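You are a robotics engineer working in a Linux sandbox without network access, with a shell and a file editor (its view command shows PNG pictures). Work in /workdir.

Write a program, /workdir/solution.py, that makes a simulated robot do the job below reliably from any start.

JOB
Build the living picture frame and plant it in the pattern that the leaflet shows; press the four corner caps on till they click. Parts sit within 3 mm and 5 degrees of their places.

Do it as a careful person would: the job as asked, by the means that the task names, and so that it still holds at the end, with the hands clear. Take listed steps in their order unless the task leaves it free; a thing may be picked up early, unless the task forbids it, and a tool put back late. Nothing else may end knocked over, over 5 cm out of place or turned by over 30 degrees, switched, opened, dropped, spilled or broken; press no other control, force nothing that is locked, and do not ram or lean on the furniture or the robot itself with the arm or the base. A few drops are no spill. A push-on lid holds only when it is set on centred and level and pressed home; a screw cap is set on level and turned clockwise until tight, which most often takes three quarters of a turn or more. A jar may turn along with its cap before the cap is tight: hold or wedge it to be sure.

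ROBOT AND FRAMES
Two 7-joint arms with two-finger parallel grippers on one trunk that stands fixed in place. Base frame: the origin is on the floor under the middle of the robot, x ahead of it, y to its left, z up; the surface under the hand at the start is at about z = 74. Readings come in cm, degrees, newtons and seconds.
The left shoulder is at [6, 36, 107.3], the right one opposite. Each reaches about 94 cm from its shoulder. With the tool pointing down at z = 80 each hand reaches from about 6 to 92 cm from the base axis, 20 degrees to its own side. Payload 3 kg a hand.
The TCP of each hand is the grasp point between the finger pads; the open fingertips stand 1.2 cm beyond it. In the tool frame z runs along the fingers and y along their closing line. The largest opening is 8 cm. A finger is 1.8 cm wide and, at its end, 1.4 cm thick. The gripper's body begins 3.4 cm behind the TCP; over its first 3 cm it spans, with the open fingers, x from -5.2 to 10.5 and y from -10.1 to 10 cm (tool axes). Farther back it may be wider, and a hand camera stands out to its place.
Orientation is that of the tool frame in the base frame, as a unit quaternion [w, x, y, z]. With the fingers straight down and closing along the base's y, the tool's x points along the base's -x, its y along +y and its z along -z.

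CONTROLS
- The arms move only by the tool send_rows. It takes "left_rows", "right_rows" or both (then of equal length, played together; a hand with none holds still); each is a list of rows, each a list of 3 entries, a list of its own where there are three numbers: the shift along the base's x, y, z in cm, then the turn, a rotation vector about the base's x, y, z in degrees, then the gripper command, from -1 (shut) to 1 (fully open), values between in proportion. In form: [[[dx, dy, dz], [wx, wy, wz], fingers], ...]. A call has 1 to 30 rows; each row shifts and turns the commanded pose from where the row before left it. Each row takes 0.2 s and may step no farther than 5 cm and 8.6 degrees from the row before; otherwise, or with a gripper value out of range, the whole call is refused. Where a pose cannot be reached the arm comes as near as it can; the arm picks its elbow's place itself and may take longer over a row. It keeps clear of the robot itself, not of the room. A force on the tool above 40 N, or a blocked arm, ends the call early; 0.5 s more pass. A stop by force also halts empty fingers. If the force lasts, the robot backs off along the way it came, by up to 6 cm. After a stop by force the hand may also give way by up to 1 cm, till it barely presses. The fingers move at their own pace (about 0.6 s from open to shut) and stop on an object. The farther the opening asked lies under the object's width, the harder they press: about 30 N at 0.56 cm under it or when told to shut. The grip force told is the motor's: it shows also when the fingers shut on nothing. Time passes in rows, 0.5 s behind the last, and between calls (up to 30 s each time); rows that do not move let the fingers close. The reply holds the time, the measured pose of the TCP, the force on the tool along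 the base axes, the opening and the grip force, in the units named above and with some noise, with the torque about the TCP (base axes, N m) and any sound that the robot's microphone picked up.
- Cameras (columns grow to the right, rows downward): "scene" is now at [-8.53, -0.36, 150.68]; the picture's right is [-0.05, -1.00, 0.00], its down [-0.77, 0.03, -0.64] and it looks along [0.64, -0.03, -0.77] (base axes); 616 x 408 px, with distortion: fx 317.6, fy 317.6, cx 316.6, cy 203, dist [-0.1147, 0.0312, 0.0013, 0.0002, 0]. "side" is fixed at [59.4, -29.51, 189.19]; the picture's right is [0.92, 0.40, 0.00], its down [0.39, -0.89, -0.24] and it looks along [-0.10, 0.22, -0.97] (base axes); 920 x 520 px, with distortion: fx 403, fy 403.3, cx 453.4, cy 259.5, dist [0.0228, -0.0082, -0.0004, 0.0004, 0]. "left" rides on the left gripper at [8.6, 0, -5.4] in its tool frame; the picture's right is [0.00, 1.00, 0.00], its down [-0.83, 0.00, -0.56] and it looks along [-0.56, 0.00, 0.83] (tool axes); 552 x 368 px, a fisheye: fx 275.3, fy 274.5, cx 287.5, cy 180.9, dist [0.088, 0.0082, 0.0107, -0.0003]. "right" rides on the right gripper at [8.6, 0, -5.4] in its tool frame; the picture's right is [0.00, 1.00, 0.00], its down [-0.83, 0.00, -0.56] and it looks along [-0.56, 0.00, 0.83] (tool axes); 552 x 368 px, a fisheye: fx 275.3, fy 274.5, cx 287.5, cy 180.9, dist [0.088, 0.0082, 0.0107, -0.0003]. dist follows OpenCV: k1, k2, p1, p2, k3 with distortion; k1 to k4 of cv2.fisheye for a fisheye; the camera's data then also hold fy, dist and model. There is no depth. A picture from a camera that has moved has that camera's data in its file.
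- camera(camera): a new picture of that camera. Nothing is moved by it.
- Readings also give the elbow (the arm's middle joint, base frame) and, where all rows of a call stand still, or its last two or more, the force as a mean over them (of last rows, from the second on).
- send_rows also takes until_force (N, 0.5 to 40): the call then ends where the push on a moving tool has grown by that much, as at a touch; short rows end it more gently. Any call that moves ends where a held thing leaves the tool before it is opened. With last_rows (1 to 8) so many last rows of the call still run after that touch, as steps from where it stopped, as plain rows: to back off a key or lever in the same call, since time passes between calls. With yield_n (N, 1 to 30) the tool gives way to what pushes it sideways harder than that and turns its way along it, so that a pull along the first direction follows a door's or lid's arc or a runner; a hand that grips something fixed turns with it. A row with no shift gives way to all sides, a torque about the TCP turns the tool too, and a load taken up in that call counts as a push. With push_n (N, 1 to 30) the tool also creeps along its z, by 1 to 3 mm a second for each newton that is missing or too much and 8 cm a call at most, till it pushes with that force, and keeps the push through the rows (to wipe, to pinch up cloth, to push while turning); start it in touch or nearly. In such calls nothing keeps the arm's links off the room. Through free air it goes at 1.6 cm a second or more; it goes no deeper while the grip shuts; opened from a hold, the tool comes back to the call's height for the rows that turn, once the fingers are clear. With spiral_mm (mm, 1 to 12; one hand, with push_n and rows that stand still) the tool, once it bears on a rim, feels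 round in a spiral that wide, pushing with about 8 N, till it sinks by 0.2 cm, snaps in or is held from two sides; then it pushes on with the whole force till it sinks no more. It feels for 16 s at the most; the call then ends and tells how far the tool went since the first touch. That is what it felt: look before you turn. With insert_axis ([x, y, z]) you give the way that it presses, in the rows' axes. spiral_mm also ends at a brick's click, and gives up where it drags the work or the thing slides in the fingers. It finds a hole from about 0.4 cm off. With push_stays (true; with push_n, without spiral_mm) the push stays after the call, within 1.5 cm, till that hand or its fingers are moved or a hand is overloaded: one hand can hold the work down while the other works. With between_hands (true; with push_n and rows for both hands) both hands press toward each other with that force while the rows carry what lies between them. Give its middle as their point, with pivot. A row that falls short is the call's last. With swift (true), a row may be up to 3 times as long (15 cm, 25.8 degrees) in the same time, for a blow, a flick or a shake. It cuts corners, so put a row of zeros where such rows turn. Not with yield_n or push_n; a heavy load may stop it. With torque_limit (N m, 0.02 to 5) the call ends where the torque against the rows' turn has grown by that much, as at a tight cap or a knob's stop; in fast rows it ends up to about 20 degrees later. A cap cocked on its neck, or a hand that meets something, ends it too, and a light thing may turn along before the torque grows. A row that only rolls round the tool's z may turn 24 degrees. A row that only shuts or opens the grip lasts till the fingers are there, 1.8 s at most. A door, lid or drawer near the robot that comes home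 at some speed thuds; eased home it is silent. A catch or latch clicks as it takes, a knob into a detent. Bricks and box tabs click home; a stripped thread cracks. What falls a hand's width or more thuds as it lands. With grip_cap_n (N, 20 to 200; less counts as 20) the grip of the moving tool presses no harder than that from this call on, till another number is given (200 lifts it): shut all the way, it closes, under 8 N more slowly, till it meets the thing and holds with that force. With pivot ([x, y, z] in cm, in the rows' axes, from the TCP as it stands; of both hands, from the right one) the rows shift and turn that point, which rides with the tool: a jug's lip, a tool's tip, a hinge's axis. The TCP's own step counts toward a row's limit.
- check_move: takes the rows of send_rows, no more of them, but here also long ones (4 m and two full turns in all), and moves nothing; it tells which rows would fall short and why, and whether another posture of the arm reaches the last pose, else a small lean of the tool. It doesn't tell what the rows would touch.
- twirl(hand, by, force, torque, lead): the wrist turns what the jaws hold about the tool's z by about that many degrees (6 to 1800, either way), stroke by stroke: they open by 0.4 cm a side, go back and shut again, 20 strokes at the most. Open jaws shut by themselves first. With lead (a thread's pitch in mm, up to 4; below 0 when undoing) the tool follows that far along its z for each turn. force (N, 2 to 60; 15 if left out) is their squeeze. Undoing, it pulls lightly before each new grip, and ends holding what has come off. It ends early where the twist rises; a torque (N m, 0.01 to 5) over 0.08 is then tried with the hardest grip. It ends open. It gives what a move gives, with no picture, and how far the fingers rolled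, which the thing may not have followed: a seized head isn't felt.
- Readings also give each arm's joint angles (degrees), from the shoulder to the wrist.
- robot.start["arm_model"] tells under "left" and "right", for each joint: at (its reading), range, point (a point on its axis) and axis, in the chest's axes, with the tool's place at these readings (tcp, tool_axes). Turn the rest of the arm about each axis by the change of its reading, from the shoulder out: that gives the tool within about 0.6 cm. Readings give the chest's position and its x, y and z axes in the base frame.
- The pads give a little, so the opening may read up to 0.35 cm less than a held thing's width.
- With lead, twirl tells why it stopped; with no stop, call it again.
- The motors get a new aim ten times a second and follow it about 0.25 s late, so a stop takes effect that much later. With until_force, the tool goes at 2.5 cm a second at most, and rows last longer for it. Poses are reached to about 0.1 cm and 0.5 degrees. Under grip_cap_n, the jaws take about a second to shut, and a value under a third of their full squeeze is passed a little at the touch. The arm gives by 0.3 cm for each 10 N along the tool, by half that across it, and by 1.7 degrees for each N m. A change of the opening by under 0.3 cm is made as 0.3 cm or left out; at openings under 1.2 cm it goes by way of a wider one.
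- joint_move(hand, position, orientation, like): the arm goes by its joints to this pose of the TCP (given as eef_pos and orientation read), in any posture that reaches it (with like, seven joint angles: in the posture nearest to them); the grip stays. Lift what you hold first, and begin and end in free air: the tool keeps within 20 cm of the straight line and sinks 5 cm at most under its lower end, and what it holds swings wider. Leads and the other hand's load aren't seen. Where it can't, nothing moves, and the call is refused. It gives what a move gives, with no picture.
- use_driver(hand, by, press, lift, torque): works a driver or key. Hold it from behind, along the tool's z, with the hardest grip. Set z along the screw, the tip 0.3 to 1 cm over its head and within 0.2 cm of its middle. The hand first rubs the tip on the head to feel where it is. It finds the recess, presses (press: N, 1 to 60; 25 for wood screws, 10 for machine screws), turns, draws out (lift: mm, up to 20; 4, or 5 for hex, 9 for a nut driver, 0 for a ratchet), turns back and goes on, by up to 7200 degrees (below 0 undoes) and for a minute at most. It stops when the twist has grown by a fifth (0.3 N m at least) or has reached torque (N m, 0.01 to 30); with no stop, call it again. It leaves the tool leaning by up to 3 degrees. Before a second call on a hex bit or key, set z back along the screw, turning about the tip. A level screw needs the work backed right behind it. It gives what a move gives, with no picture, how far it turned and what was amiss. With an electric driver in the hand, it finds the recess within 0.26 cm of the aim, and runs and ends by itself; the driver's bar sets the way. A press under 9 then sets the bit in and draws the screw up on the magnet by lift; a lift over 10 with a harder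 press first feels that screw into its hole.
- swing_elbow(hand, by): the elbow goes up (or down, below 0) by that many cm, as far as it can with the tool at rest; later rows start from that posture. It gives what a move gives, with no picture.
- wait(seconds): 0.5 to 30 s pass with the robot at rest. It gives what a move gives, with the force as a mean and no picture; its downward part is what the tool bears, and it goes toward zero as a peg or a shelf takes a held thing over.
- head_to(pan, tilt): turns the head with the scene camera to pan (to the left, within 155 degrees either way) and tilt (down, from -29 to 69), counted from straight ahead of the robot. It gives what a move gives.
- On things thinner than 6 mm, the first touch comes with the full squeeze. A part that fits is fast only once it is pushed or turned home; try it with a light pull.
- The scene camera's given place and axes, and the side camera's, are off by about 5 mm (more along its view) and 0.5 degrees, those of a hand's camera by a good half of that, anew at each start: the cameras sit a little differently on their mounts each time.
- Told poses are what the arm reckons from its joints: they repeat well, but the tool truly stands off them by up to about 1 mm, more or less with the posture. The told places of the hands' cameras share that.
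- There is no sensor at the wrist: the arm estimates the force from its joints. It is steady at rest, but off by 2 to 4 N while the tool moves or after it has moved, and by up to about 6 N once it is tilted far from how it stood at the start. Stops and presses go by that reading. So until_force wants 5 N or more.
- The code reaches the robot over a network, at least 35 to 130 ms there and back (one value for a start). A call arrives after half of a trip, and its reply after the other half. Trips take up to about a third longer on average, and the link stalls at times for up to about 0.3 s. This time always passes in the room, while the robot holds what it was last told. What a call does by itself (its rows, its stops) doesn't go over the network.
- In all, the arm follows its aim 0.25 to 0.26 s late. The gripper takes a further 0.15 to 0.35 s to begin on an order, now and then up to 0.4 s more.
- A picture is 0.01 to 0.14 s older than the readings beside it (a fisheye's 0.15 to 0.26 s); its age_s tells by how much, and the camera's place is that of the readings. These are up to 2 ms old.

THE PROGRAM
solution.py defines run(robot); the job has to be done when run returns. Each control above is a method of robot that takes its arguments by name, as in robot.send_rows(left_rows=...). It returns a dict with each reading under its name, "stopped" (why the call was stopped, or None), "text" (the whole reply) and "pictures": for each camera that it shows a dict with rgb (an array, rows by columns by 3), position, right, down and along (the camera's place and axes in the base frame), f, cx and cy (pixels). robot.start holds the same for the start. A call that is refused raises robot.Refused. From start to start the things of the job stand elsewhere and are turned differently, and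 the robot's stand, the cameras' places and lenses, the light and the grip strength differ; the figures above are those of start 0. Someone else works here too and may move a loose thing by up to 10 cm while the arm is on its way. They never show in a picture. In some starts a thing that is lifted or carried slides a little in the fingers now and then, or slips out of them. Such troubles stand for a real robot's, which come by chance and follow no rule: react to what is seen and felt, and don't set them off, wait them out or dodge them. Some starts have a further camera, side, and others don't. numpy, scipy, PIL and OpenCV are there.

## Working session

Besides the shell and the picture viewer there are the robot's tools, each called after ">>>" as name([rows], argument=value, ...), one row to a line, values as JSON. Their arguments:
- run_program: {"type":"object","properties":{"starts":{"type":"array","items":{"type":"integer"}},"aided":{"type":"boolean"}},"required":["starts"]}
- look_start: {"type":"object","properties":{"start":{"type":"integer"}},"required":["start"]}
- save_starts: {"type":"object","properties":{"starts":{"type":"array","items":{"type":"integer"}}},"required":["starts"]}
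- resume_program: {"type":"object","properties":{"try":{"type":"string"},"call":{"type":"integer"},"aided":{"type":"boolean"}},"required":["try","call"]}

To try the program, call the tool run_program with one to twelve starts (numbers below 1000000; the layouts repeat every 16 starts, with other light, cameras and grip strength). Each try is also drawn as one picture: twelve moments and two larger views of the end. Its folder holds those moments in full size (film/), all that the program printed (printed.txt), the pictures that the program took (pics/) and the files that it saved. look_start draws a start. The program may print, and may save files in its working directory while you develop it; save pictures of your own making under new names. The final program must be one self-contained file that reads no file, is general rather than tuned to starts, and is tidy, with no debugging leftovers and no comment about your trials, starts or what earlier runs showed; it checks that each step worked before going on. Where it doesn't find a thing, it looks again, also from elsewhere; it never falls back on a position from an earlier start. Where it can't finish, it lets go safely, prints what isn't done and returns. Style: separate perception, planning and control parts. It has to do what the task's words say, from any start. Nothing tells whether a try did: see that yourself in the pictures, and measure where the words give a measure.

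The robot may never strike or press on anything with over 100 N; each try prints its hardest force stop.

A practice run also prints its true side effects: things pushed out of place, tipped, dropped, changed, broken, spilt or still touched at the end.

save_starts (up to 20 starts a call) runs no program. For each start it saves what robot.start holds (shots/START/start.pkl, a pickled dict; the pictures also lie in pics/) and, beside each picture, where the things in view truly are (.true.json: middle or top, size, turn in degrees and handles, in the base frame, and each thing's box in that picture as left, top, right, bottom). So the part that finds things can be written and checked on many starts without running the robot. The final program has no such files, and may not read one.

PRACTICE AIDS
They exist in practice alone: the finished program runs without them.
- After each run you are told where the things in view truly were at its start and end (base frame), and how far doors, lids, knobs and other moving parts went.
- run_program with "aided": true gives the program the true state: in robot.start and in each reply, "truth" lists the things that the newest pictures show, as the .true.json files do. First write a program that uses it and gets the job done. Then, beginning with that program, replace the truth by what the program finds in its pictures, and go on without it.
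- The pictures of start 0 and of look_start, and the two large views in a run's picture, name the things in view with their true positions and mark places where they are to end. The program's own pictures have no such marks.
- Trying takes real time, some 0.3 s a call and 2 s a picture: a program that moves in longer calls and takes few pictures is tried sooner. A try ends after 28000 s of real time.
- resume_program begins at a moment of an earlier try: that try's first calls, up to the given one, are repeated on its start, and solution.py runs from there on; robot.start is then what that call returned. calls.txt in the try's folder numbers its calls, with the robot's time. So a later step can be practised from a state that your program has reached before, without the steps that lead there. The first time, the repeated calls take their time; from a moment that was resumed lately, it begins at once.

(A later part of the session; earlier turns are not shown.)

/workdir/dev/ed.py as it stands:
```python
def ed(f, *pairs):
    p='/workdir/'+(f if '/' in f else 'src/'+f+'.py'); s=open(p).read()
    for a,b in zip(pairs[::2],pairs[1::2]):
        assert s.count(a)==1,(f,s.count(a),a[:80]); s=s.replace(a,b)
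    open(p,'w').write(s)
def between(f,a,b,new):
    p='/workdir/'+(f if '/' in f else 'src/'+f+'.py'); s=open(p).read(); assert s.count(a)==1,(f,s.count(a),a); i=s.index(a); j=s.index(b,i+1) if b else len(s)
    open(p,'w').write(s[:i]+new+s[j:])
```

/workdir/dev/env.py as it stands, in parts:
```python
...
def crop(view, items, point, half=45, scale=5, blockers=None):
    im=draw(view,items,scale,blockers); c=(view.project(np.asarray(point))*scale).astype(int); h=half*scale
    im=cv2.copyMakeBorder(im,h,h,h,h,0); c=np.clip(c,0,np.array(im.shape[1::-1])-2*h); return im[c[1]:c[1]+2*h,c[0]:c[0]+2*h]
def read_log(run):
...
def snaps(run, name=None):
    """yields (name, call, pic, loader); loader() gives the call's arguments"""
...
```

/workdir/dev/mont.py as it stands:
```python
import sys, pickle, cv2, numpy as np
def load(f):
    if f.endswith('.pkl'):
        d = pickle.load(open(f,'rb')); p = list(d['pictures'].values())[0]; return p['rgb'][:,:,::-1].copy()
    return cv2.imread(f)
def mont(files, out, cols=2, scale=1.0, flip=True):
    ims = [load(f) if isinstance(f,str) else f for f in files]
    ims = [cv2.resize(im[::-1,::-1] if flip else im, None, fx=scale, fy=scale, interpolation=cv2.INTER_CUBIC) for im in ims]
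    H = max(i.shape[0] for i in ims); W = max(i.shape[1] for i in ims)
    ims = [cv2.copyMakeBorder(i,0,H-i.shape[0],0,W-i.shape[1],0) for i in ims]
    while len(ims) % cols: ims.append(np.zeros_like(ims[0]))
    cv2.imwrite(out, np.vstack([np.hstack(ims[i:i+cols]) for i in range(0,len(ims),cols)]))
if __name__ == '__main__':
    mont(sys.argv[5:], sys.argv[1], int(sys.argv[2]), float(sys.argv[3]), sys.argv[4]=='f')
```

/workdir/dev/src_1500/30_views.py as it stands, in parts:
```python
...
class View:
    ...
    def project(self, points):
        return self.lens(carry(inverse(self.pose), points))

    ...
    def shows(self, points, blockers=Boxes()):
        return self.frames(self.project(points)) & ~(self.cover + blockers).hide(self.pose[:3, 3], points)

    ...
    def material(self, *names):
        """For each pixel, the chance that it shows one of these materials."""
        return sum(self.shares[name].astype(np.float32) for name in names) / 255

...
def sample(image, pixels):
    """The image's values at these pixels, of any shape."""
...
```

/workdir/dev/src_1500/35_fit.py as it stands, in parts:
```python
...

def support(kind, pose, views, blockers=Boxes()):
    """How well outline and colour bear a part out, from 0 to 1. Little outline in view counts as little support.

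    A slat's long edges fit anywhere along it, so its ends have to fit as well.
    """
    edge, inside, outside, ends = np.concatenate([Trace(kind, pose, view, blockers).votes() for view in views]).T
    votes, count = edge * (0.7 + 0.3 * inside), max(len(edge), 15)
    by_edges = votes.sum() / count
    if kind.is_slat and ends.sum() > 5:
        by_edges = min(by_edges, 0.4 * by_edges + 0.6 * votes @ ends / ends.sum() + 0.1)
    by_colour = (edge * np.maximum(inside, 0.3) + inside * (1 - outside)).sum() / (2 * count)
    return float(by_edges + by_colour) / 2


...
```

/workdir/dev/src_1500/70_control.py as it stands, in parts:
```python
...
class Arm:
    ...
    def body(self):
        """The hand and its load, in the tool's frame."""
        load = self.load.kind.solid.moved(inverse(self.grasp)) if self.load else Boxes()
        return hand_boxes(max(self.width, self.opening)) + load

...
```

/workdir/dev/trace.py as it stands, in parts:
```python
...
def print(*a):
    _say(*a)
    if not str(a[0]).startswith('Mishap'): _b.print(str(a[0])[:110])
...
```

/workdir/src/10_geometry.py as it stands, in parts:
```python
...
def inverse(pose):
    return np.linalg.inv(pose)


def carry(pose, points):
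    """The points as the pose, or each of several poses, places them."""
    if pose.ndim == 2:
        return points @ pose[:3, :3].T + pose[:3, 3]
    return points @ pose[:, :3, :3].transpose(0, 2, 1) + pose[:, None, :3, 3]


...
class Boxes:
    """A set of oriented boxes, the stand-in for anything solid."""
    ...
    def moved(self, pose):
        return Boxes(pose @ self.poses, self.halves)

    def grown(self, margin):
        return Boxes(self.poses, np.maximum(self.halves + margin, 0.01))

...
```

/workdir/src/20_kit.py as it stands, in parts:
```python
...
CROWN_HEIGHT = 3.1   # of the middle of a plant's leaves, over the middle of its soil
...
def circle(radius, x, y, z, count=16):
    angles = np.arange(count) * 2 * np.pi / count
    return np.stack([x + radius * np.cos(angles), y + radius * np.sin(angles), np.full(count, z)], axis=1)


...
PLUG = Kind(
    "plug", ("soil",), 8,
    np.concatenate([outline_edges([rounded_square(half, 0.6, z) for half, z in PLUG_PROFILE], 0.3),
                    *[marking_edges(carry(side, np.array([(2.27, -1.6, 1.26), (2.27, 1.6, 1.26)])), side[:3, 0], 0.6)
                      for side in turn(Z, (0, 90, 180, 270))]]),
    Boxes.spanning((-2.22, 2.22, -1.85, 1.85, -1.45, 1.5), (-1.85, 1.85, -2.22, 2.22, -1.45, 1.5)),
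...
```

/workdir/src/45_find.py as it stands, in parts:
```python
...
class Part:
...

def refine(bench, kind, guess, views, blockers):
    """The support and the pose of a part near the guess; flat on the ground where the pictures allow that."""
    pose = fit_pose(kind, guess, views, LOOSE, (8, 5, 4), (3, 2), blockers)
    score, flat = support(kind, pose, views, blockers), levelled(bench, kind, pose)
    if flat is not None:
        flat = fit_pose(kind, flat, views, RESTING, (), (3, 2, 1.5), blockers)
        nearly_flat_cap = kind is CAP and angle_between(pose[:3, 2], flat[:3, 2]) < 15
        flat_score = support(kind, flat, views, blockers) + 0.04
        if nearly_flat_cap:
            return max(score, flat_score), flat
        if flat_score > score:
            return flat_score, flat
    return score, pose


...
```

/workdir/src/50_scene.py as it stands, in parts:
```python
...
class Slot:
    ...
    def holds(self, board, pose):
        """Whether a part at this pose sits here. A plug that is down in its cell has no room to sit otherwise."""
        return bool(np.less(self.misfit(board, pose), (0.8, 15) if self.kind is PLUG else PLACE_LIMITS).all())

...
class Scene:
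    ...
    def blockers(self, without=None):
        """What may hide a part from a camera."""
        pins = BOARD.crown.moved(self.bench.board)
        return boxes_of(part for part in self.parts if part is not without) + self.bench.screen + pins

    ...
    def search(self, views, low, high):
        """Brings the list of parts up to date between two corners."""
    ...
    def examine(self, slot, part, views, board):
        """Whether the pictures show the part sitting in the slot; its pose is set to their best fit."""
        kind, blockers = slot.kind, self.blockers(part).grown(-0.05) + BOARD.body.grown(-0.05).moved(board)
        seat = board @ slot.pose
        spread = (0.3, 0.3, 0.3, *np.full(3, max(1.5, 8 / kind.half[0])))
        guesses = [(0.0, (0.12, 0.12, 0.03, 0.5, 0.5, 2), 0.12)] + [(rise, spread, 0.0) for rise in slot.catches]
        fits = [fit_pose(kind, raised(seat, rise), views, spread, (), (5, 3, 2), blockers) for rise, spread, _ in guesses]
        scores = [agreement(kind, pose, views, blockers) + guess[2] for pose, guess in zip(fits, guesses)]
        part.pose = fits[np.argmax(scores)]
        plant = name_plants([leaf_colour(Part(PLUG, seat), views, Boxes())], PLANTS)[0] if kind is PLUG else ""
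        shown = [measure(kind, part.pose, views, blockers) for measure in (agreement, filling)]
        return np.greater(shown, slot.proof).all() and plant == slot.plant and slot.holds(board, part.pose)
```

```bash
cd /workdir; cat src/80_job.py; cat dev/ex7.py; cat dev/sv.py; cat dev/u3.py
```

```text
# ======================================================================
# The job
# ======================================================================

TRIES_PER_SLOT = 24
# Where each hand looks on its own side of the board: x, y outwards, the yaw outwards and the pitch.
SURVEY = ((-13, 25, 0, 20), (-12, 43, 40, 15), (3, 43, -30, 15), (21, 42, 0, 5), (20, 30, -25, 0), (4, 26, 45, 10))


class Unfinished(Exception):
    """The job cannot be taken any further."""


def find_board(robot):
    """The board's rough pose, from the head's camera; the head turns while it is not in sight."""
    picture = robot.start["pictures"]["scene"]
    for pan, tilt in ((0, 45), (15, 55), (-15, 55), (0, 35), (None, None)):
        if (board := spot_board(View(picture, Eye()))) is not None:
            return board
        if pan is not None:
            robot.head_to(pan=pan, tilt=tilt)
            picture = robot.camera(camera="scene")["pictures"]["scene"]
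    raise Unfinished("the base board is not to be seen")


class Job:
    def __init__(self, robot):
        self.arms = [Arm(robot, "left"), Arm(robot, "right")]
        self.bench = Bench(find_board(robot))
        self.scene = Scene(self.bench)
        self.hands = Hands(self.arms, self.scene)
        self.doubts = []        # places that need a new look

    # ---------------------------------------------------------------- getting to know the place

    def measure_board(self, arm):
        """Finds the board exactly with this hand, by sight and by touch; gives its pose and the pictures."""
        views = []
        for start in (0, 25, -25):
            views += self.hands.look_around(arm, self.bench.board[:3, 3], 25, start)
            if views and (board := calibrate_on_board(self.bench.board, views)) is not None:
                self.bench.site = self.bench.board = board
                if (level := self.hands.touch_board(arm, board)) is not None:
                    board = calibrate_on_board(raised(board, level - board[2, 3]), views, level_known=True)
                    if board is not None:
                        self.bench.site = self.bench.board = board
                        return board, views
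        raise Unfinished(f"the {arm.name} hand cannot make out the base board")

    def read_leaflet(self, arm):
        for x, y, z, span, yaw in ((17, -14, 4, 22, 0), (18, -12, 5, 27, 10), (22, 0, 11, 34, 0), (18, 12, 5, 26, 0)):
            for view in self.hands.look_at(arm, carry(self.bench.site, np.array([x, y, z])), span, yaw, -10):
                if pattern := read_pattern(self.bench.leaflet, view):
                    return pattern
        raise Unfinished("the leaflet's pattern cannot be read")

    def survey_side(self, arm, turned=0):
        side = arm.reach.side
        return [view for x, y, yaw, pitch in SURVEY for view in self.hands.look_at(
            arm, carry(self.bench.site, np.array([x, side * y, 0])), 29, side * (yaw + turned), pitch)]

    def search_side(self, arm, views):
        corners = carry(self.bench.site, np.array([(-25, arm.reach.side * y, 0) for y in (-15, 59)]))[:, :2]
        self.scene.search(views, corners.min(0), corners.max(0) + (58, 0))

    def prepare(self):
        left, right = self.arms
        boards, views = {}, {}
        for arm in self.arms:
            boards[arm], views[arm] = self.measure_board(arm)
            views[arm] += self.survey_side(arm)
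        left.bias = (boards[left] - boards[right])[:3, 3]
        self.scene.adopt(self.read_leaflet(right))
        self.bench.mat = measure_mat(self.bench.site, views[left] + views[right])
        for arm in (right, left):
            self.search_side(arm, views[arm])
        self.search_everywhere(30)
        for part in self.scene.parts:
            if part.kind in (LONG_DIVIDER, SHORT_DIVIDER) and part.tilt < 10:
                self.bench.add_stand(part)

    def search_near(self, place, turned=0):
        """Looks again at the parts round a place, and for missing ones there."""
        target = np.r_[place[:2], self.bench.level]
        arm = self.hands.nearest(target)
        views = self.hands.look_around(arm, target, 26, turned)
        if len(views) > 1:
            if distance(shift(target), self.bench.board) < 16:
                board = self.scene.board_among(views, self.hands.board_for(arm))
                self.scene.move_board(self.bench.board if board is None else shift(-arm.bias) @ board)
            self.scene.search(views, target[:2] - 19, target[:2] + 19)

    def search_everywhere(self, turned):
        """Looks over the whole bench as long as a part is missing."""
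        for arm in self.arms if self.scene.missing(PLUG) else self.arms[::-1]:
            if any(map(self.scene.missing, KINDS)):
                views = self.survey_side(arm, turned) + self.hands.look_around(arm, self.bench.board[:3, 3], 28, turned)
                self.search_side(arm, views)

    # ---------------------------------------------------------------- building

    def transfer(self, plan, wary):
        hands, first, last = self.hands, plan.legs[0], plan.legs[-1]
        first_tool, goal_on_board = first.tool_at(plan.part), inverse(self.bench.board) @ last.goal
        hands.make_ready(first.arm)
        try:
            hands.pick(first, plan.part, wary)
        except Mishap:
            first.arm.reach.setbacks.append(first_tool)
            raise
        if len(plan.legs) > 1:
            hands.hand_over(*plan.legs, plan.part)
        if plan.slot:
            hands.put_in(last.arm, plan.slot, goal_on_board)
        else:
            hands.set_down(last.arm, last.goal)
            self.doubt(plan.part.place, plan.part)

    def press(self, plan):
        plan.slot.presses += 1
        if self.hands.press(plan) and plan.slot.part:
            plan.slot.clicked = True
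        else:
            plan.slot.part = None
            self.doubt(plan.part.place, plan.part)

    def doubt(self, place, part=None):
        """Notes a place for a new look, and that a part's pose is no longer known."""
        self.scene.forget(part)
        if place is not None and all(np.linalg.norm((place - other)[:2]) > 5 for other in self.doubts):
            self.doubts.append(place)

    def free_hand(self, arm):
        """Takes a hand up out of the way, and lays down what it still holds."""
        if not arm.load and arm.opening < min(arm.width + 0.3, 8.0):
            arm.set_opening(min(arm.width + 0.9, 8.0))
        low = self.bench.level + CARRY_LEVEL - arm.body.moved(arm.pose).corners()[..., 2].min()
        if low > 1:
            self.hands.back_off(arm, low)
        if part := arm.load:
            self.hands.lift_clear(arm)
            self.hands.lay_down(arm)
            self.doubt(part.place, part)

    def take_stock(self, turned):
        """Frees the hands and clears up what is in doubt."""
        for arm in sorted(self.arms, key=lambda arm: bool(arm.load)):
            self.free_hand(arm)
        if self.doubts:
            while self.doubts:
                self.search_near(self.doubts.pop(), turned)
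            self.search_everywhere(turned)

    def advance(self):
        """Works on until what is left to do changes, getting over mishaps on the way."""
        slots, wary = self.scene.open_slots, True
        for attempt in range(TRIES_PER_SLOT):
            turned = (0, 20, -20, 35)[attempt // 2 % 4]
            try:
                if attempt:
                    self.take_stock(turned)
                if self.scene.open_slots == slots:
                    plan = plan_next(self.scene, self.arms)
                    if isinstance(plan, Transfer):
                        self.transfer(plan, wary)
                    elif plan:
                        self.press(plan)
                    else:
                        self.doubt_parts_for(slots)
            except Mishap as mishap:
                print(f"Mishap: {mishap}.")
                self.doubt(mishap.place, mishap.lost)
                wary = wary and not isinstance(mishap, Stranger)
            else:
                if self.scene.open_slots != slots:
                    return
        raise Unfinished(f"no way was found to put in the {slots[0]}")

    def doubt_parts_for(self, slots):
        """With no plan for these slots, their parts may lie otherwise than thought."""
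        self.doubt(self.bench.board[:3, 3])
        for part in self.scene.loose:
            if any(slot.takes(part) for slot in slots):
                self.doubt(part.place, part)

    def build(self):
        for _ in range(2 * len(self.scene.slots)):
            if self.scene.open_slots:
                self.advance()
        if self.scene.open_slots:
            raise Unfinished("parts keep coming out of their places")

    def withdraw(self):
        for arm, step in itertools.product(self.arms * 2, (self.free_hand, self.hands.park)):
            try:
                step(arm)
            except Mishap as mishap:
                print(f"Mishap: {mishap}.")


def run(robot):
    job = None
    try:
        job = Job(robot)
        job.prepare()
        job.build()
        print("The frame is built and planted.")
    except (Unfinished, Mishap, robot.Refused) as reason:
        undone = [str(slot) for slot in job.scene.slots if not slot.done] if job else []
        print(f"Stopped, because {reason}. Not in place: {'; '.join(undone) or 'any of the parts'}.")
    if job:
        job.withdraw()
_rng = None; _left = {}; _armed = [False]
_follow, _put = Arm.follow, Hands.put_in
def _put_in(self, arm, slot, goal):
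    _armed[0] = self.bench.board if _left.get(slot.kind) and _rng.random() < _left[slot.kind] / max(len(self.scene.open_slots), 1) * 1.3 else None
    try: return _put(self, arm, slot, goal)
    finally: _armed[0] = None
def _follow2(self, path, stride=STRIDE):
    if self.load and _armed[0] is not None and _armed[0] is not False and len(path) > 5:
        loc = carry(inverse(_armed[0]), (path @ inverse(self.grasp))[:, :3, 3])
        over = np.flatnonzero((np.abs(loc[:, 0]) < 7.5) & (np.abs(loc[:, 1]) < 13.3))
        if len(over):
            i = max(int(_rng.choice(over)), 1); part = self.load; _left[part.kind] -= 1; _armed[0] = None
            _follow(self, path[:i + 1], stride); w = self.width
            self.load = None; self.set_opening(min(w + 2, 8)); self.settle()
            _say('INJECT', part.kind.name, part.plant, loc[i])
            raise Mishap('dropped on purpose', part.place, part)
    return _follow(self, path, stride)
Arm.follow, Hands.put_in = _follow2, _put_in
_run0 = _run
def _run(robot):
    global _rng
    _rng = np.random.default_rng(int(abs(robot.start['left_eef_pos'][0]) * 1000))
    _left.update({CAP: 0, SHORT_DIVIDER: int(_rng.random() < .3), LONG_DIVIDER: int(_rng.random() < .25), SHORT_SIDE: int(_rng.random() < .25), LONG_SIDE: int(_rng.random() < .25), PLUG: 2})
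    _run0(robot)
TRIES_PER_SLOT = 10
_plan0 = plan_next
def plan_next(*a):
    if _R.t > 2200: raise Unfinished('time is up')
    return _plan0(*a)
"""sv.py run:kind:pic ... -> /tmp/a.png, the snapshot's prior pose drawn"""
from env import *
def get(run,kind,pic):
    return [ld for n,c,p,ld in snaps(run,kind) if p==pic][-1]()
if __name__=='__main__':
  ims=[]
  for a in sys.argv[1:]:
    run,kind,pic=a.split(':'); run=run if '_' in run else '020_start'+run; A=get(run,kind,int(pic)); sc=A[0]
    if kind=='board_in':
        views,board=A[1:3]; un=A[3] if len(A)>3 else Boxes(); bl=boxes_of(p for p in sc.parts if p in sc.loose or not p.kind.is_slat).grown(.25)+un
        im=draw(views[0],[(sc.assembly,board)],2,bl)
    elif kind in('track','track_held'): im=draw(A[2],[(A[1].kind,A[1].pose)],2,sc.blockers(A[1]) if kind=='track' else Boxes())
    elif kind=='examine': im=draw(A[3][-1],[(A[1].kind,A[4]@A[1].pose)],2,sc.blockers(A[2]).grown(-.05))
    else: im=draw(A[2],[(p.kind,p.pose) for p in sc.parts],2)
    im=cv2.resize(im,None,fx=.7,fy=.7,interpolation=cv2.INTER_AREA); cv2.putText(im,a,(5,20),0,.6,(255,255,255),2); ims.append(im)
  ims+=[ims[0]*0]*(len(ims)%2)
  cv2.imwrite('/tmp/a.png',np.vstack([np.hstack(ims[i:i+2]) for i in range(0,len(ims),2)]))
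"""re-run all search snaps with missing parts; compare new parts with truth"""
from env import *
import sys
for run in sorted(os.path.basename(r) for a in sys.argv[2:] for r in glob.glob(f'/workdir/runs/{a}*')):
    L=read_log(run); pics=[r for n,kw,r in L if n=='camera']; count=0
    for n,c,p,ld in snaps(run,'search'):
        sc,views,lo,hi=ld()
        if len(views)>5 and p>30 or not sc.missing(PLUG): continue
        count+=1
        if count>int(sys.argv[1]): break
        old=list(sc.parts); t0=time.time(); miss=sc.missing_plants; sc.search(views,lo,hi)
        T=[t for v in views for t in pics[v.pic-1].get('truth') or [] if 'plug' in t['name']]
        out=[]
        for q in sc.parts:
            if q.kind is PLUG and q not in old:
                t=min(T,key=lambda t:np.linalg.norm(carry(q.pose,Z*1.43)-t['centre'])); d=np.linalg.norm(carry(q.pose,Z*1.43)-t['centre'])
                out.append(f"{q.plant}/{t['name'][:4]} d{d:.2f} t{q.tilt:.0f}/{t['tilt']}"+(' BAD' if d>.5 else ''))
        un={(t['name'][:4],t['tilt']) for t in T if all(np.linalg.norm(carry(q.pose,Z*1.43)-t['centre'])>1 for q in sc.parts if q.kind is PLUG) and (t['centre'][:2]>lo+3).all() and (t['centre'][:2]<hi-3).all()}
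        if p>30 or un or any('BAD' in o for o in out): print(run,p,len(views),'%.0fs'%(time.time()-t0),out,'UNFOUND '+str(un) if un else '',flush=True)
```

```bash
cd /workdir; ls -t dev/*.py | head -5; cat dev/u10.py; cat dev/u6.py; cat dev/u7.py; cat dev/ed.py; cat dev/env.py; cat dev/ex10.py
```

```text
dev/u10.py
dev/ex10.py
dev/nat.py
dev/u8.py
dev/ex7.py
from env import *
import sys
rows=[]
ring=circle(1.0,0,0,3.1,12)
for run in sorted(os.path.basename(r) for a in sys.argv[2:] for r in glob.glob(f'/workdir/runs/{a}*')):
    L=read_log(run); pics=[r for n,kw,r in L if n=='camera']
    for n,c,p,ld in snaps(run,'examine'):
        if p>200: break
        sc,slot,part,views,board=ld(); kind=slot.kind
        if kind is not PLUG: continue
        seat=board@slot.pose
        T=[t for v in views for t in pics[v.pic-1].get('truth') or [] if kind_of(t['name']) is kind]
        want=seat[:3,3]+Z*1.43
        t=min(T,key=lambda t:np.linalg.norm(t['centre']-want),default=None)
        d=np.linalg.norm(t['centre']-want) if t else 9; ok=d<.6 and t['tilt']<4
        pts=carry(seat,ring); bl=sc.blockers(part).grown(-.3); f=[]
        for ims in ([v.material(slot.plant) for v in views],[v.material(*PLANTS) for v in views],[1-v.material('soil','red','pale') for v in views]):
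            S=np.array([np.where(v.shows(pts,bl),sample(im,v.project(pts)),np.nan) for v,im in zip(views,ims)])
            f+=[np.nanmean(S) if np.isfinite(S).any() else 0]
        rows.append((run,p,slot.plant,len(views),ok,d,t and t['tilt'],*f))
pickle.dump(rows,open(sys.argv[1],'wb'))
from u4 import *
class R_:
    def __init__(s,st): s.start=st
def leg(l, part):
    a, b, r = l.tool_at(part), l.goal @ l.grasp, l.arm.reach
    return f'{l.arm.name[0]} c{l.cost:.1f} o{l.opening:.1f} g{l.grasp[:3,3].round(1).tolist()} tilt {angle_between(a[:3,2],-Z):.0f}>{angle_between(b[:3,2],-Z):.0f} goal t{Part(PLUG,l.goal).tilt:.0f}'
C=(('033_start64',107),('033_start64',133),('033_start64',171),('033_start65',134),('033_start66',131),('033_start66',170),('033_start68',141),('033_start68',172),('033_start70',178),('033_start72',105))
if __name__=='__main__':
  for run,pic in C[int(sys.argv[1])::2]:
    sc,views,lo,hi=get(run,'search',pic); old=list(sc.parts); sc.search(views,lo,hi)
    rob=R_(read_log(run)[0][2]); arms=[Arm(rob,'left'),Arm(rob,'right')]
    new=[p for p in sc.parts if p not in old]; t0=time.time()
    pl=plan_next(sc,arms)
    print(run,pic,[(p.plant,carry(inverse(sc.bench.board),p.place).round(1).tolist(),round(p.tilt)) for p in new],'->',None if pl is None else (type(pl).__name__,pl.part in new,pl.slot is not None,[leg(l,pl.part) for l in getattr(pl,'legs',[])]),'%.0fs'%(time.time()-t0),flush=True)
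    pickle.dump([(p.plant,p.pose) for p in new],open(f'/tmp/u6_{run}_{pic}.pkl','wb'))
from u6 import *
for run,pic in C:
    sc,views,lo,hi=get(run,'search',pic)
    for plant,pose in pickle.load(open(f'/tmp/u6_{run}_{pic}.pkl','rb')):
        part=Part(PLUG,pose,plant); ob=sc.obstacles(part); bare=sc.bench.solids+Boxes.union((q.kind.body+q.kind.crown.grown(-.5)).moved(q.pose) for q in sc.parts)
        out=[]
        for g in grips_of(PLUG)+[corner_grips()]:
            tools=((pose@PLUG.twins)[:,None]@g.tools).reshape(-1,4,4); tools=tools[tools[:,2,2]<-.57]
            if not len(tools): out.append('-'); continue
            for o in (ob,bare):
                gap=np.minimum(*[hand_boxes(g.width+.7).clearance(o,t,1.0) for t in (tools,drawn_back(tools))]); b=gap.argmax()
                out.append('%.2f (t%.0f)'%(gap[b],angle_between(tools[b,:3,2],-Z)))
        print(run,pic,'tilt %.0f'%part.tilt,'roll %.0f'%np.degrees(np.arcsin(np.abs(pose[2,:2]).min())),out)
sc,views,lo,hi=get('033_start70','search',178); print(sc.missing_plants,sc.missing(PLUG)); h=Hull(sc.bench,views,lo,hi)
for s in range(5): print(best_fit(h,PLUG,h.propose_under_leaves('purple',sc.parts,np.random.default_rng(s)),sc.parts)[0])
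sc.review_slots(views); print(sc.missing_plants,sc.missing(PLUG))
def ed(f, *pairs):
    p='/workdir/'+(f if '/' in f else 'src/'+f+'.py'); s=open(p).read()
    for a,b in zip(pairs[::2],pairs[1::2]):
        assert s.count(a)==1,(f,s.count(a),a[:80]); s=s.replace(a,b)
    open(p,'w').write(s)
def between(f,a,b,new):
    p='/workdir/'+(f if '/' in f else 'src/'+f+'.py'); s=open(p).read(); assert s.count(a)==1,(f,s.count(a),a); i=s.index(a); j=s.index(b,i+1) if b else len(s)
    open(p,'w').write(s[:i]+new+s[j:])
import os
os.environ['OMP_NUM_THREADS']='1'; os.environ['OPENBLAS_NUM_THREADS']='1'
import sys, glob, pickle, json, time
sys.path.insert(0,'/workdir/dev')
for _f in sorted(glob.glob('/workdir/src/*.py')): exec(compile(open(_f).read(), _f, 'exec'), globals())
from mont import mont
np.set_printoptions(precision=2, suppress=True, linewidth=190)
def load_view(f, eyes):
    d = pickle.load(open(f,'rb')); h,p = list(d['pictures'].items())[0]
    if h=='scene': return View(p, eyes.setdefault(h,Eye()))
    return View(p, eyes.setdefault(h,Eye()), d['last'][h+'_eef_pos'], d['last'][h+'_grip_width'])
def truth(s): return json.load(open(f'/workdir/shots/{s%16}/pics/000_scene.true.json'))['things']
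def true_board(s):
    c=[t for t in truth(s) if t['name']=='long divider'][0]['centre']; return shift(c[0]+15.5,c[1],76.1)
def draw(view, items, scale=2, blockers=None, gamma=0.75):
    im = cv2.resize((255*(view.rgb[:,:,::-1]/255.)**gamma).astype(np.uint8),None,fx=scale,fy=scale,interpolation=cv2.INTER_CUBIC)
    for kind,pose in items:
        t = Trace(kind,pose,view,blockers or Boxes())
        for p,o in zip(t.pixels,t.outline): cv2.circle(im,tuple(np.round((p+.5)*scale-.5).astype(int).tolist()),1,(255,0,255) if o else (255,255,0),-1)
    return im
def six(p): return np.r_[p[:3,3], rotation_vector(p)]
STARTS=[17,18,19,20,21,25,27,30,31]
def kind_of(name):
    return LONG_SIDE if name=='long frame side' else SHORT_SIDE if name=='short frame side' else LONG_DIVIDER if name=='long divider' else SHORT_DIVIDER if name=='short divider' else PLUG if 'plug' in name else None
def true_parts(s):
    out=[]
    for t in truth(s):
        k=kind_of(t['name'])
        if k is None: continue
        p=shift(t['centre'])@turn(Z,t['yaw'])
        if k is PLUG: p=p@shift(0,0,1.5-t['size'][2]/2)
        out.append((k,p,t['name'],t['tilt']))
    return out
def calibrated(s):
    cal=pickle.load(open('/workdir/dev/cal.pkl','rb')); eyes={'left':Eye(),'right':Eye()}
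    eyes['left'].correction=cal[s,'L'][1]; eyes['right'].correction=cal[s,'R'][1]
    eyes['left'].mat_colour=cal[s,'L'][2]; eyes['right'].mat_colour=cal[s,'R'][2]
    return eyes, cal[s,'R'][0]
PAL=dict(mat=(0,90,0),table=(230,230,230),grey=(130,130,130),red=(0,0,255),pale=(0,170,255),soil=(0,0,0),brass=(255,255,0),gold=(0,255,255),green=(100,255,100),blue=(255,80,0),purple=(255,0,200))
def classmap(v): return np.uint8(np.clip(sum(v.material(m)[...,None]*PAL[m] for m in MATERIALS),0,255))
def DEBUG(*a): pass
def perr(kind,a,b):
    d=inverse(a)@b; ang=min(np.linalg.norm(rotation_vector(d@t)) for t in kind.twins); return np.r_[b[:3,3]-a[:3,3],ang]
def png_view(f, eye, opening):
    d=json.load(open(f[:-3]+'json')); d['rgb']=cv2.imread(f)[:,:,::-1]; v=View(d,eye)
    return View(d,eye,(v.told@inverse(CAMERA_MOUNT))[:3,3],opening)
def crop(view, items, point, half=45, scale=5, blockers=None):
    im=draw(view,items,scale,blockers); c=(view.project(np.asarray(point))*scale).astype(int); h=half*scale
    im=cv2.copyMakeBorder(im,h,h,h,h,0); c=np.clip(c,0,np.array(im.shape[1::-1])-2*h); return im[c[1]:c[1]+2*h,c[0]:c[0]+2*h]
def read_log(run):
    run=run if '/' in run else glob.glob(f'/workdir/runs/{run}*')[-1]
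    out=[]; f=open(run+'/log.pkl','rb')
    while True:
        try: out.append(pickle.load(f))
        except EOFError: break
    fs=sorted(glob.glob(run+'/pics/*.png'),key=lambda f:int(os.path.basename(f).split('_')[0])); fs=[f for f in fs if not os.path.basename(f).startswith('000_')]
    for n,(name,kw,r) in enumerate(out):
        for c,p in (r.get('pictures') or {}).items():
            p['file']=run+f'/pics/000_{c}.png' if n==0 else fs.pop(0) if fs else None
    return out

import io
def snaps(run, name=None):
    """yields (name, call, pic, loader); loader() gives the call's arguments"""
    run='/workdir/runs/'+run; f=open(run+'/snaps.pkl','rb')
    fs=sorted(glob.glob(run+'/pics/*.png'),key=lambda f:int(os.path.basename(f).split('_')[0])); fs=[x for x in fs if not os.path.basename(x).startswith('000_')]
    class U(pickle.Unpickler):
        def persistent_load(s,p):
            if p[0]=='class': return globals()[p[1]]
            if p[0]=='kind': return {k.name:k for k in KINDS+(BOARD,)}[p[1]]
            e=Eye(); e.correction=np.array(p[3]); e.mat_colour=np.array(p[4]); x=fs[p[1]-1]
            d=json.load(open(x[:-3]+'json')); d['rgb']=cv2.imread(x)[:,:,::-1]; v=View(d,e,*p[2]); v.pic=p[1]; v.file=x; return v
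    while True:
        try: n,c,p,b=pickle.load(f)
        except EOFError: return
        if name is None or n==name: yield n,c,p,(lambda b=b: U(io.BytesIO(b)).load())
def _run(robot):
    job = Job(robot); job.prepare(); h = job.hands; arm = job.arms[0]
    for plant in PLANTS:
        ps = [p for p in job.scene.parts if p.plant == plant and p.tilt < 3]
        part = min(ps, key=lambda p: arm.reach.strain(raised(shift(p.place) @ POINTING_DOWN, 4)))
        h.make_ready(arm)
        for yaw, z in ((0, 3.3), (45, 3.3), (0, 3.9), (0, 4.6), (90, 3.6)):
            tools = [part.pose @ t @ turn(Z, yaw) @ shift(0, 0, z) @ POINTING_DOWN for t in PLUG.twins]
            tool = min(tools, key=arm.reach.strain)
            try:
                h.travel(arm, drawn_back(tool), 6.0); job.scene.track(part, arm.look())
                tool = min([part.pose @ t @ turn(Z, yaw) @ shift(0, 0, z) @ POINTING_DOWN for t in PLUG.twins], key=arm.reach.strain)
                arm.feel(tool, stride=.5); arm.set_opening(0.0, grip_cap_n=20); arm.settle(); w = arm.width
                arm.go(raised(tool, 3), 1.); arm.settle(); r = robot.camera(camera='left')
                t = min((t for t in r['truth'] if 'plug' in t['name']), key=lambda t: np.linalg.norm(t['centre'] - part.place))
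                _say('CROWN', plant, yaw, z, 'w %.2f %.2f' % (w, arm.width), np.array(t['centre']) - part.place, t['tilt'])
                arm.feel(tool); arm.set_opening(6.0); arm.go(drawn_back(tool))
            except Mishap as m: _say('CROWN', m)
```

```bash
cd /workdir; cp -r src dev/src_1600; cat > /tmp/e.py <<'EOF'
import sys; sys.path.insert(0,'/workdir/dev')
from ed import *
ed('45_find',
'''def refine(bench, kind, guess, views, blockers):
''','''def shows_leaves(pose, views, blockers):
    """Whether a plug could have this pose: where its leaves would be, the views show neither soil nor wood."""
    points, cover = carry(pose, circle(1.0, 0, 0, CROWN_HEIGHT, 12)), (blockers + PLUG.body.moved(pose)).grown(-0.3)
    bare = np.concatenate([sample(view.material("soil", "red", "pale"), view.project(points[view.shows(points, cover)]))
                           for view in views])
    return bare.sum() <= 0.34 * len(bare)


def refine(bench, kind, guess, views, blockers):
''')
EOF
python3 /tmp/e.py
cat > dev/u11.py <<'EOF'
"""leaf share of true vs. false plug fits"""
from env import *
import sys
def share(pose, views, blockers):
    points, cover = carry(pose, circle(1.0, 0, 0, CROWN_HEIGHT, 12)), (blockers + PLUG.body.moved(pose)).grown(-0.3)
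    bare = np.concatenate([sample(view.material("soil", "red", "pale"), view.project(points[view.shows(points, cover)])) for view in views])
    return bare.mean() if len(bare) else -1
_ref=refine; REC=[]
def refine(bench,kind,guess,views,blockers):
    s,p=_ref(bench,kind,guess,views,blockers)
    if kind is PLUG and s>.5: REC.append((s,p,share(p,views,blockers)))
    return s,p
for a in sys.argv[1:]:
    run,pic=a.split(':'); pic=int(pic)
    L=read_log(run); pics=[r for n,kw,r in L if n=='camera']
    for n,c,p,ld in snaps(run,'search'):
        if p!=pic and not (pic==0 and p<30): continue
        sc,views,lo,hi=ld(); REC.clear(); sc.search(views,lo,hi)
        T=[t for v in views for t in pics[v.pic-1].get('truth') or [] if 'plug' in t['name']]
        rows=set()
        for s,q,sh in REC:
            t=min(T,key=lambda t:np.linalg.norm(carry(q,Z*1.43)-t['centre'])); d=np.linalg.norm(carry(q,Z*1.43)-t['centre'])
            ok=d<.45 and abs(Part(PLUG,q).tilt-t['tilt'])<10
            rows.add(('OK ' if ok else 'bad',t['name'][:4],round(t['tilt']),round(s,2),round(float(sh),2),round(Part(PLUG,q).tilt/5)*5))
        best={}
        for r in sorted(rows,key=lambda r:r[3]): best[(r[0],r[1],r[2],r[5]//30)]=r
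        print(run,p,[' '.join(map(str,r)) for r in sorted(best.values())],flush=True)
EOF
(python3 dev/u11.py 034_start77:76 034_start78:155 034_start76:114 034_start76:118 034_start76:147 034_start76:161 034_start76:203 032_start41:0 > /tmp/o1 2>&1 &
python3 dev/u11.py 033_start64:107 033_start64:133 033_start64:171 033_start65:134 033_start66:131 033_start66:170 033_start68:141 033_start68:172 033_start70:178 033_start72:105 > /tmp/o2 2>&1; wait); cat /tmp/o1 /tmp/o2
```

```text
034_start77 76 []
034_start78 155 []
034_start76 114 []
034_start76 118 []
034_start76 147 []
034_start76 161 []
034_start76 203 []
032_start41 21 []
032_start41 21 []
033_start64 107 []
033_start64 133 []
033_start64 171 []
033_start65 134 []
033_start66 131 []
033_start66 170 []
033_start68 141 []
033_start68 172 []
033_start70 178 []
033_start72 105 []
```

```bash
cd /workdir; sed -i 's/^for a in sys.argv\[1:\]:/import env; env.refine=refine\nfor a in sys.argv[1:]:/' dev/u11.py
(python3 dev/u11.py 034_start77:76 034_start78:155 034_start76:114 034_start76:118 034_start76:147 034_start76:161 034_start76:203 032_start41:0 > /tmp/o1 2>&1 &
python3 dev/u11.py 033_start64:107 033_start64:133 033_start64:171 033_start65:134 033_start66:131 033_start66:170 033_start68:141 033_start68:172 033_start70:178 033_start72:105 > /tmp/o2 2>&1; wait); cat /tmp/o1 /tmp/o2
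```

```text
034_start77 76 ['bad blue 40 0.58 0.47 15']
034_start78 155 ['bad gold 50 0.51 0.95 85', 'bad gold 50 0.6 0.97 130', 'bad gold 50 0.61 0.26 95', 'bad gold 50 0.65 0.92 0']
034_start76 114 ['OK  blue 34 0.7 0.0 35', 'OK  gold 0 0.66 0.12 0', 'bad blue 34 0.51 -1.0 90', 'bad blue 34 0.61 0.26 25', 'bad blue 34 0.63 0.04 50']
034_start76 118 ['OK  gold 0 0.59 0.12 0', 'bad blue 34 0.51 0.29 90', 'bad blue 34 0.54 0.02 60', 'bad blue 34 0.62 0.64 0', 'bad blue 34 0.64 0.07 40', 'bad gold 0 0.56 0.53 35']
034_start76 147 ['bad blue 33 0.6 0.48 0', 'bad hous 0 0.54 0.69 165', 'bad hous 0 0.61 0.64 80', 'bad hous 0 0.78 0.25 135']
034_start76 161 ['OK  blue 33 0.63 0.0 35', 'OK  gold 0 0.62 0.08 0', 'bad blue 33 0.6 0.64 0']
034_start76 203 ['OK  blue 33 0.71 0.0 40', 'bad blue 33 0.62 0.03 30', 'bad blue 33 0.64 0.11 15']
032_start41 21 []
032_start41 21 ['OK  blue 0 0.9 0.0 0', 'OK  gold 0 0.9 0.07 0', 'OK  hous 0 0.86 0.01 0', 'OK  purp 0 0.91 0.0 0', 'OK  purp 18 0.87 0.0 20', 'bad blue 0 0.51 0.1 55', 'bad blue 0 0.52 0.02 100', 'bad blue 0 0.53 0.11 70', 'bad blue 0 0.63 0.08 170', 'bad gold 0 0.64 0.54 170', 'bad hous 0 0.51 0.52 40', 'bad hous 0 0.54 0.16 15', 'bad hous 0 0.6 0.08 80', 'bad hous 0 0.67 0.45 170', 'bad purp 0 0.62 0.29 170', 'bad purp 18 0.56 0.0 60', 'bad purp 18 0.56 0.11 90', 'bad purp 18 0.68 0.36 155', 'bad purp 18 0.78 0.3 0']
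033_start64 107 ['OK  gold 44 0.76 0.05 50', 'bad gold 44 0.53 0.48 110', 'bad gold 44 0.54 0.26 25', 'bad gold 44 0.63 0.04 60', 'bad gold 44 0.75 0.15 35']
033_start64 133 ['OK  blue 65 0.72 0.0 70', 'bad blue 65 0.5 0.96 10', 'bad blue 65 0.6 0.96 115']
033_start64 171 ['OK  blue 80 0.78 0.0 80', 'OK  purp 0 0.97 0.0 0', 'bad blue 80 0.53 0.99 100']
033_start65 134 ['OK  gold 44 0.75 0.1 45', 'OK  purp 0 0.9 0.0 0', 'bad gold 44 0.59 0.18 45']
033_start66 131 ['OK  blue 74 0.67 0.02 75']
033_start66 170 ['OK  blue 73 0.73 0.0 75', 'OK  purp 0 0.94 0.0 0', 'bad blue 73 0.51 0.79 20']
033_start68 141 ['OK  blue 85 0.64 0.15 85']
033_start68 172 ['OK  blue 91 0.54 0.06 85', 'OK  blue 91 0.64 0.12 90', 'OK  purp 0 0.95 0.0 0']
033_start70 178 ['OK  purp 40 0.72 0.0 40']
033_start72 105 ['OK  hous 0 0.91 0.01 0', 'OK  purp 83 0.81 0.04 85', 'bad purp 83 0.6 0.97 100']
```

```bash
cd /workdir; cat > /tmp/e.py <<'EOF'
import sys; sys.path.insert(0,'/workdir/dev')
from ed import *
between('45_find','def shows_leaves(','def refine(','')
ed('35_fit',
'''def support(kind, pose, views, blockers=Boxes()):
''','''def baldness(kind, pose, views, blockers):
    """For a plug: how much soil and wood the views show where its leaves should be."""
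    if kind is not PLUG:
        return 0.0
    points, cover = carry(pose, circle(1.0, 0, 0, CROWN_HEIGHT, 12)), (blockers + kind.body.moved(pose)).grown(-0.3)
    bare = np.concatenate([sample(view.material("soil", "red", "pale"), view.project(points[view.shows(points, cover)]))
                           for view in views])
    return float(bare.sum() / max(len(bare), 1))


def support(kind, pose, views, blockers=Boxes()):
''',
'''    return float(by_edges + by_colour) / 2
''','''    return float(by_edges + by_colour) / 2 - 0.6 * max(baldness(kind, pose, views, blockers) - 0.22, 0)
''')
ed('50_scene',
'''        shown = [measure(kind, part.pose, views, blockers) for measure in (agreement, filling)]
        return np.greater(shown, slot.proof).all() and plant == slot.plant and slot.holds(board, part.pose)
''','''        shown = [measure(kind, part.pose, views, blockers) for measure in (agreement, filling)]
        planted = plant == slot.plant and baldness(kind, seat, views, blockers) < 0.34
        return np.greater(shown, slot.proof).all() and planted and slot.holds(board, part.pose)
''')
EOF
python3 /tmp/e.py
cat > dev/u12.py <<'EOF'
"""search snaps: what comes out, against the truth"""
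from env import *
import sys
for a in sys.argv[1:]:
    run,pic=a.split(':'); pic=int(pic)
    L=read_log(run); pics=[r for n,kw,r in L if n=='camera']
    for n,c,p,ld in snaps(run,'search'):
        if p!=pic: continue
        sc,views,lo,hi=ld(); old=list(sc.parts); miss=sc.missing_plants; sc.search(views,lo,hi)
        T=[t for v in views for t in pics[v.pic-1].get('truth') or [] if 'plug' in t['name']]
        out=[]
        for q in sc.parts:
            if q.kind is PLUG and q not in old:
                t=min(T,key=lambda t:np.linalg.norm(carry(q.pose,Z*1.43)-t['centre'])); d=np.linalg.norm(carry(q.pose,Z*1.43)-t['centre'])
                out.append(f"{q.plant}/{t['name'][:4]} d{d:.2f} t{q.tilt:.0f}/{t['tilt']} at {carry(inverse(sc.bench.board),q.place).round(1)}"+(' seated' if q not in sc.loose else '')+(' BAD' if d>.5 else ''))
        print(run,p,'missing',miss,'->',out,'gone',[(q.plant,q.kind.name) for q in old if q not in sc.parts],flush=True)
EOF
(python3 dev/u12.py 034_start77:76 034_start78:155 034_start76:114 034_start76:118 034_start76:147 034_start76:161 034_start76:203  > /tmp/o1 2>&1 &
python3 dev/u12.py 033_start64:107 033_start64:133 033_start64:171 033_start65:134 033_start66:131 033_start66:170 033_start68:141 033_start68:172 033_start70:178 033_start72:105 > /tmp/o2 2>&1; wait); cat /tmp/o1 /tmp/o2
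```

```text
034_start77 76 missing ['blue'] -> ['blue/blue d0.89 t26/40 at [3.  3.2 3. ] BAD'] gone []
034_start78 155 missing ['gold'] -> ['gold/gold d1.84 t98/50 at [-2.7  3.8  2. ] BAD'] gone []
034_start76 114 missing ['blue'] -> ['blue/blue d0.16 t35/34 at [-3.1 -3.1  2.4]'] gone []
034_start76 118 missing ['blue'] -> ['blue/blue d0.20 t30/34 at [-3.1 -3.   2.3]', 'gold/gold d0.14 t1/0 at [-0.2  6.   5. ]'] gone [('gold', 'plug')]
034_start76 147 missing ['blue', 'gold'] -> ['blue/blue d0.09 t35/33 at [-3.2 -3.   2.4]', 'gold/gold d0.13 t1/0 at [-0.2  6.   5. ]'] gone []
034_start76 161 missing ['blue'] -> ['blue/blue d0.33 t37/33 at [-3.  -3.   2.5]', 'gold/gold d0.08 t0/0 at [-0.2  6.   5. ]'] gone [('gold', 'plug')]
034_start76 203 missing ['blue'] -> ['blue/blue d0.13 t42/33 at [-3.2 -3.1  2.4]'] gone []
033_start64 107 missing ['gold'] -> ['gold/gold d0.19 t49/44 at [ 2.7 -2.7  2.4]'] gone []
033_start64 133 missing ['blue'] -> ['blue/blue d0.25 t70/65 at [-2.8 -2.7  4.3]'] gone []
033_start64 171 missing ['blue'] -> ['blue/blue d0.14 t80/80 at [-2.8 -2.4  4.4]'] gone []
033_start65 134 missing ['gold'] -> ['gold/gold d0.16 t45/44 at [-0.2  6.2  5.8]'] gone []
033_start66 131 missing ['blue'] -> ['blue/blue d0.13 t73/74 at [-2.5 -2.6  4.4]'] gone []
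033_start66 170 missing ['blue'] -> ['blue/blue d0.08 t74/73 at [-2.6 -2.6  4.3]'] gone []
033_start68 141 missing ['blue'] -> ['blue/blue d0.17 t84/85 at [-2.7 -1.7  5.3]'] gone []
033_start68 172 missing ['blue'] -> ['blue/blue d0.09 t91/91 at [-2.9 -2.2  4.7]'] gone []
033_start70 178 missing ['purple'] -> ['purple/purp d0.15 t40/40 at [2.1 5.1 6.3]'] gone []
033_start72 105 missing ['purple'] -> ['purple/purp d0.07 t84/83 at [3.1 7.9 4.4]'] gone []
```

```bash
cd /workdir; cat > dev/u13.py <<'EOF'
from env import *
import sys
rows=[]
for a in sys.argv[1:]:
    run,pic=a.split(':'); pic=int(pic)
    for n,c,p,ld in snaps(run,'search'):
        if p!=pic: continue
        sc,views,lo,hi=ld(); old=list(sc.parts); sc.search(views,lo,hi)
        q=[q for q in sc.parts if q not in old][0]
        rows.append(np.hstack([crop(v,[(q.kind,q.pose)],q.place+Z*1.5,55,3,sc.blockers(q)) for v in views[:4]]))
cv2.imwrite('/tmp/a.png',np.vstack(rows))
EOF
python3 dev/u13.py 034_start77:76 034_start78:155 034_start76:114
```

```text
(no output)
```

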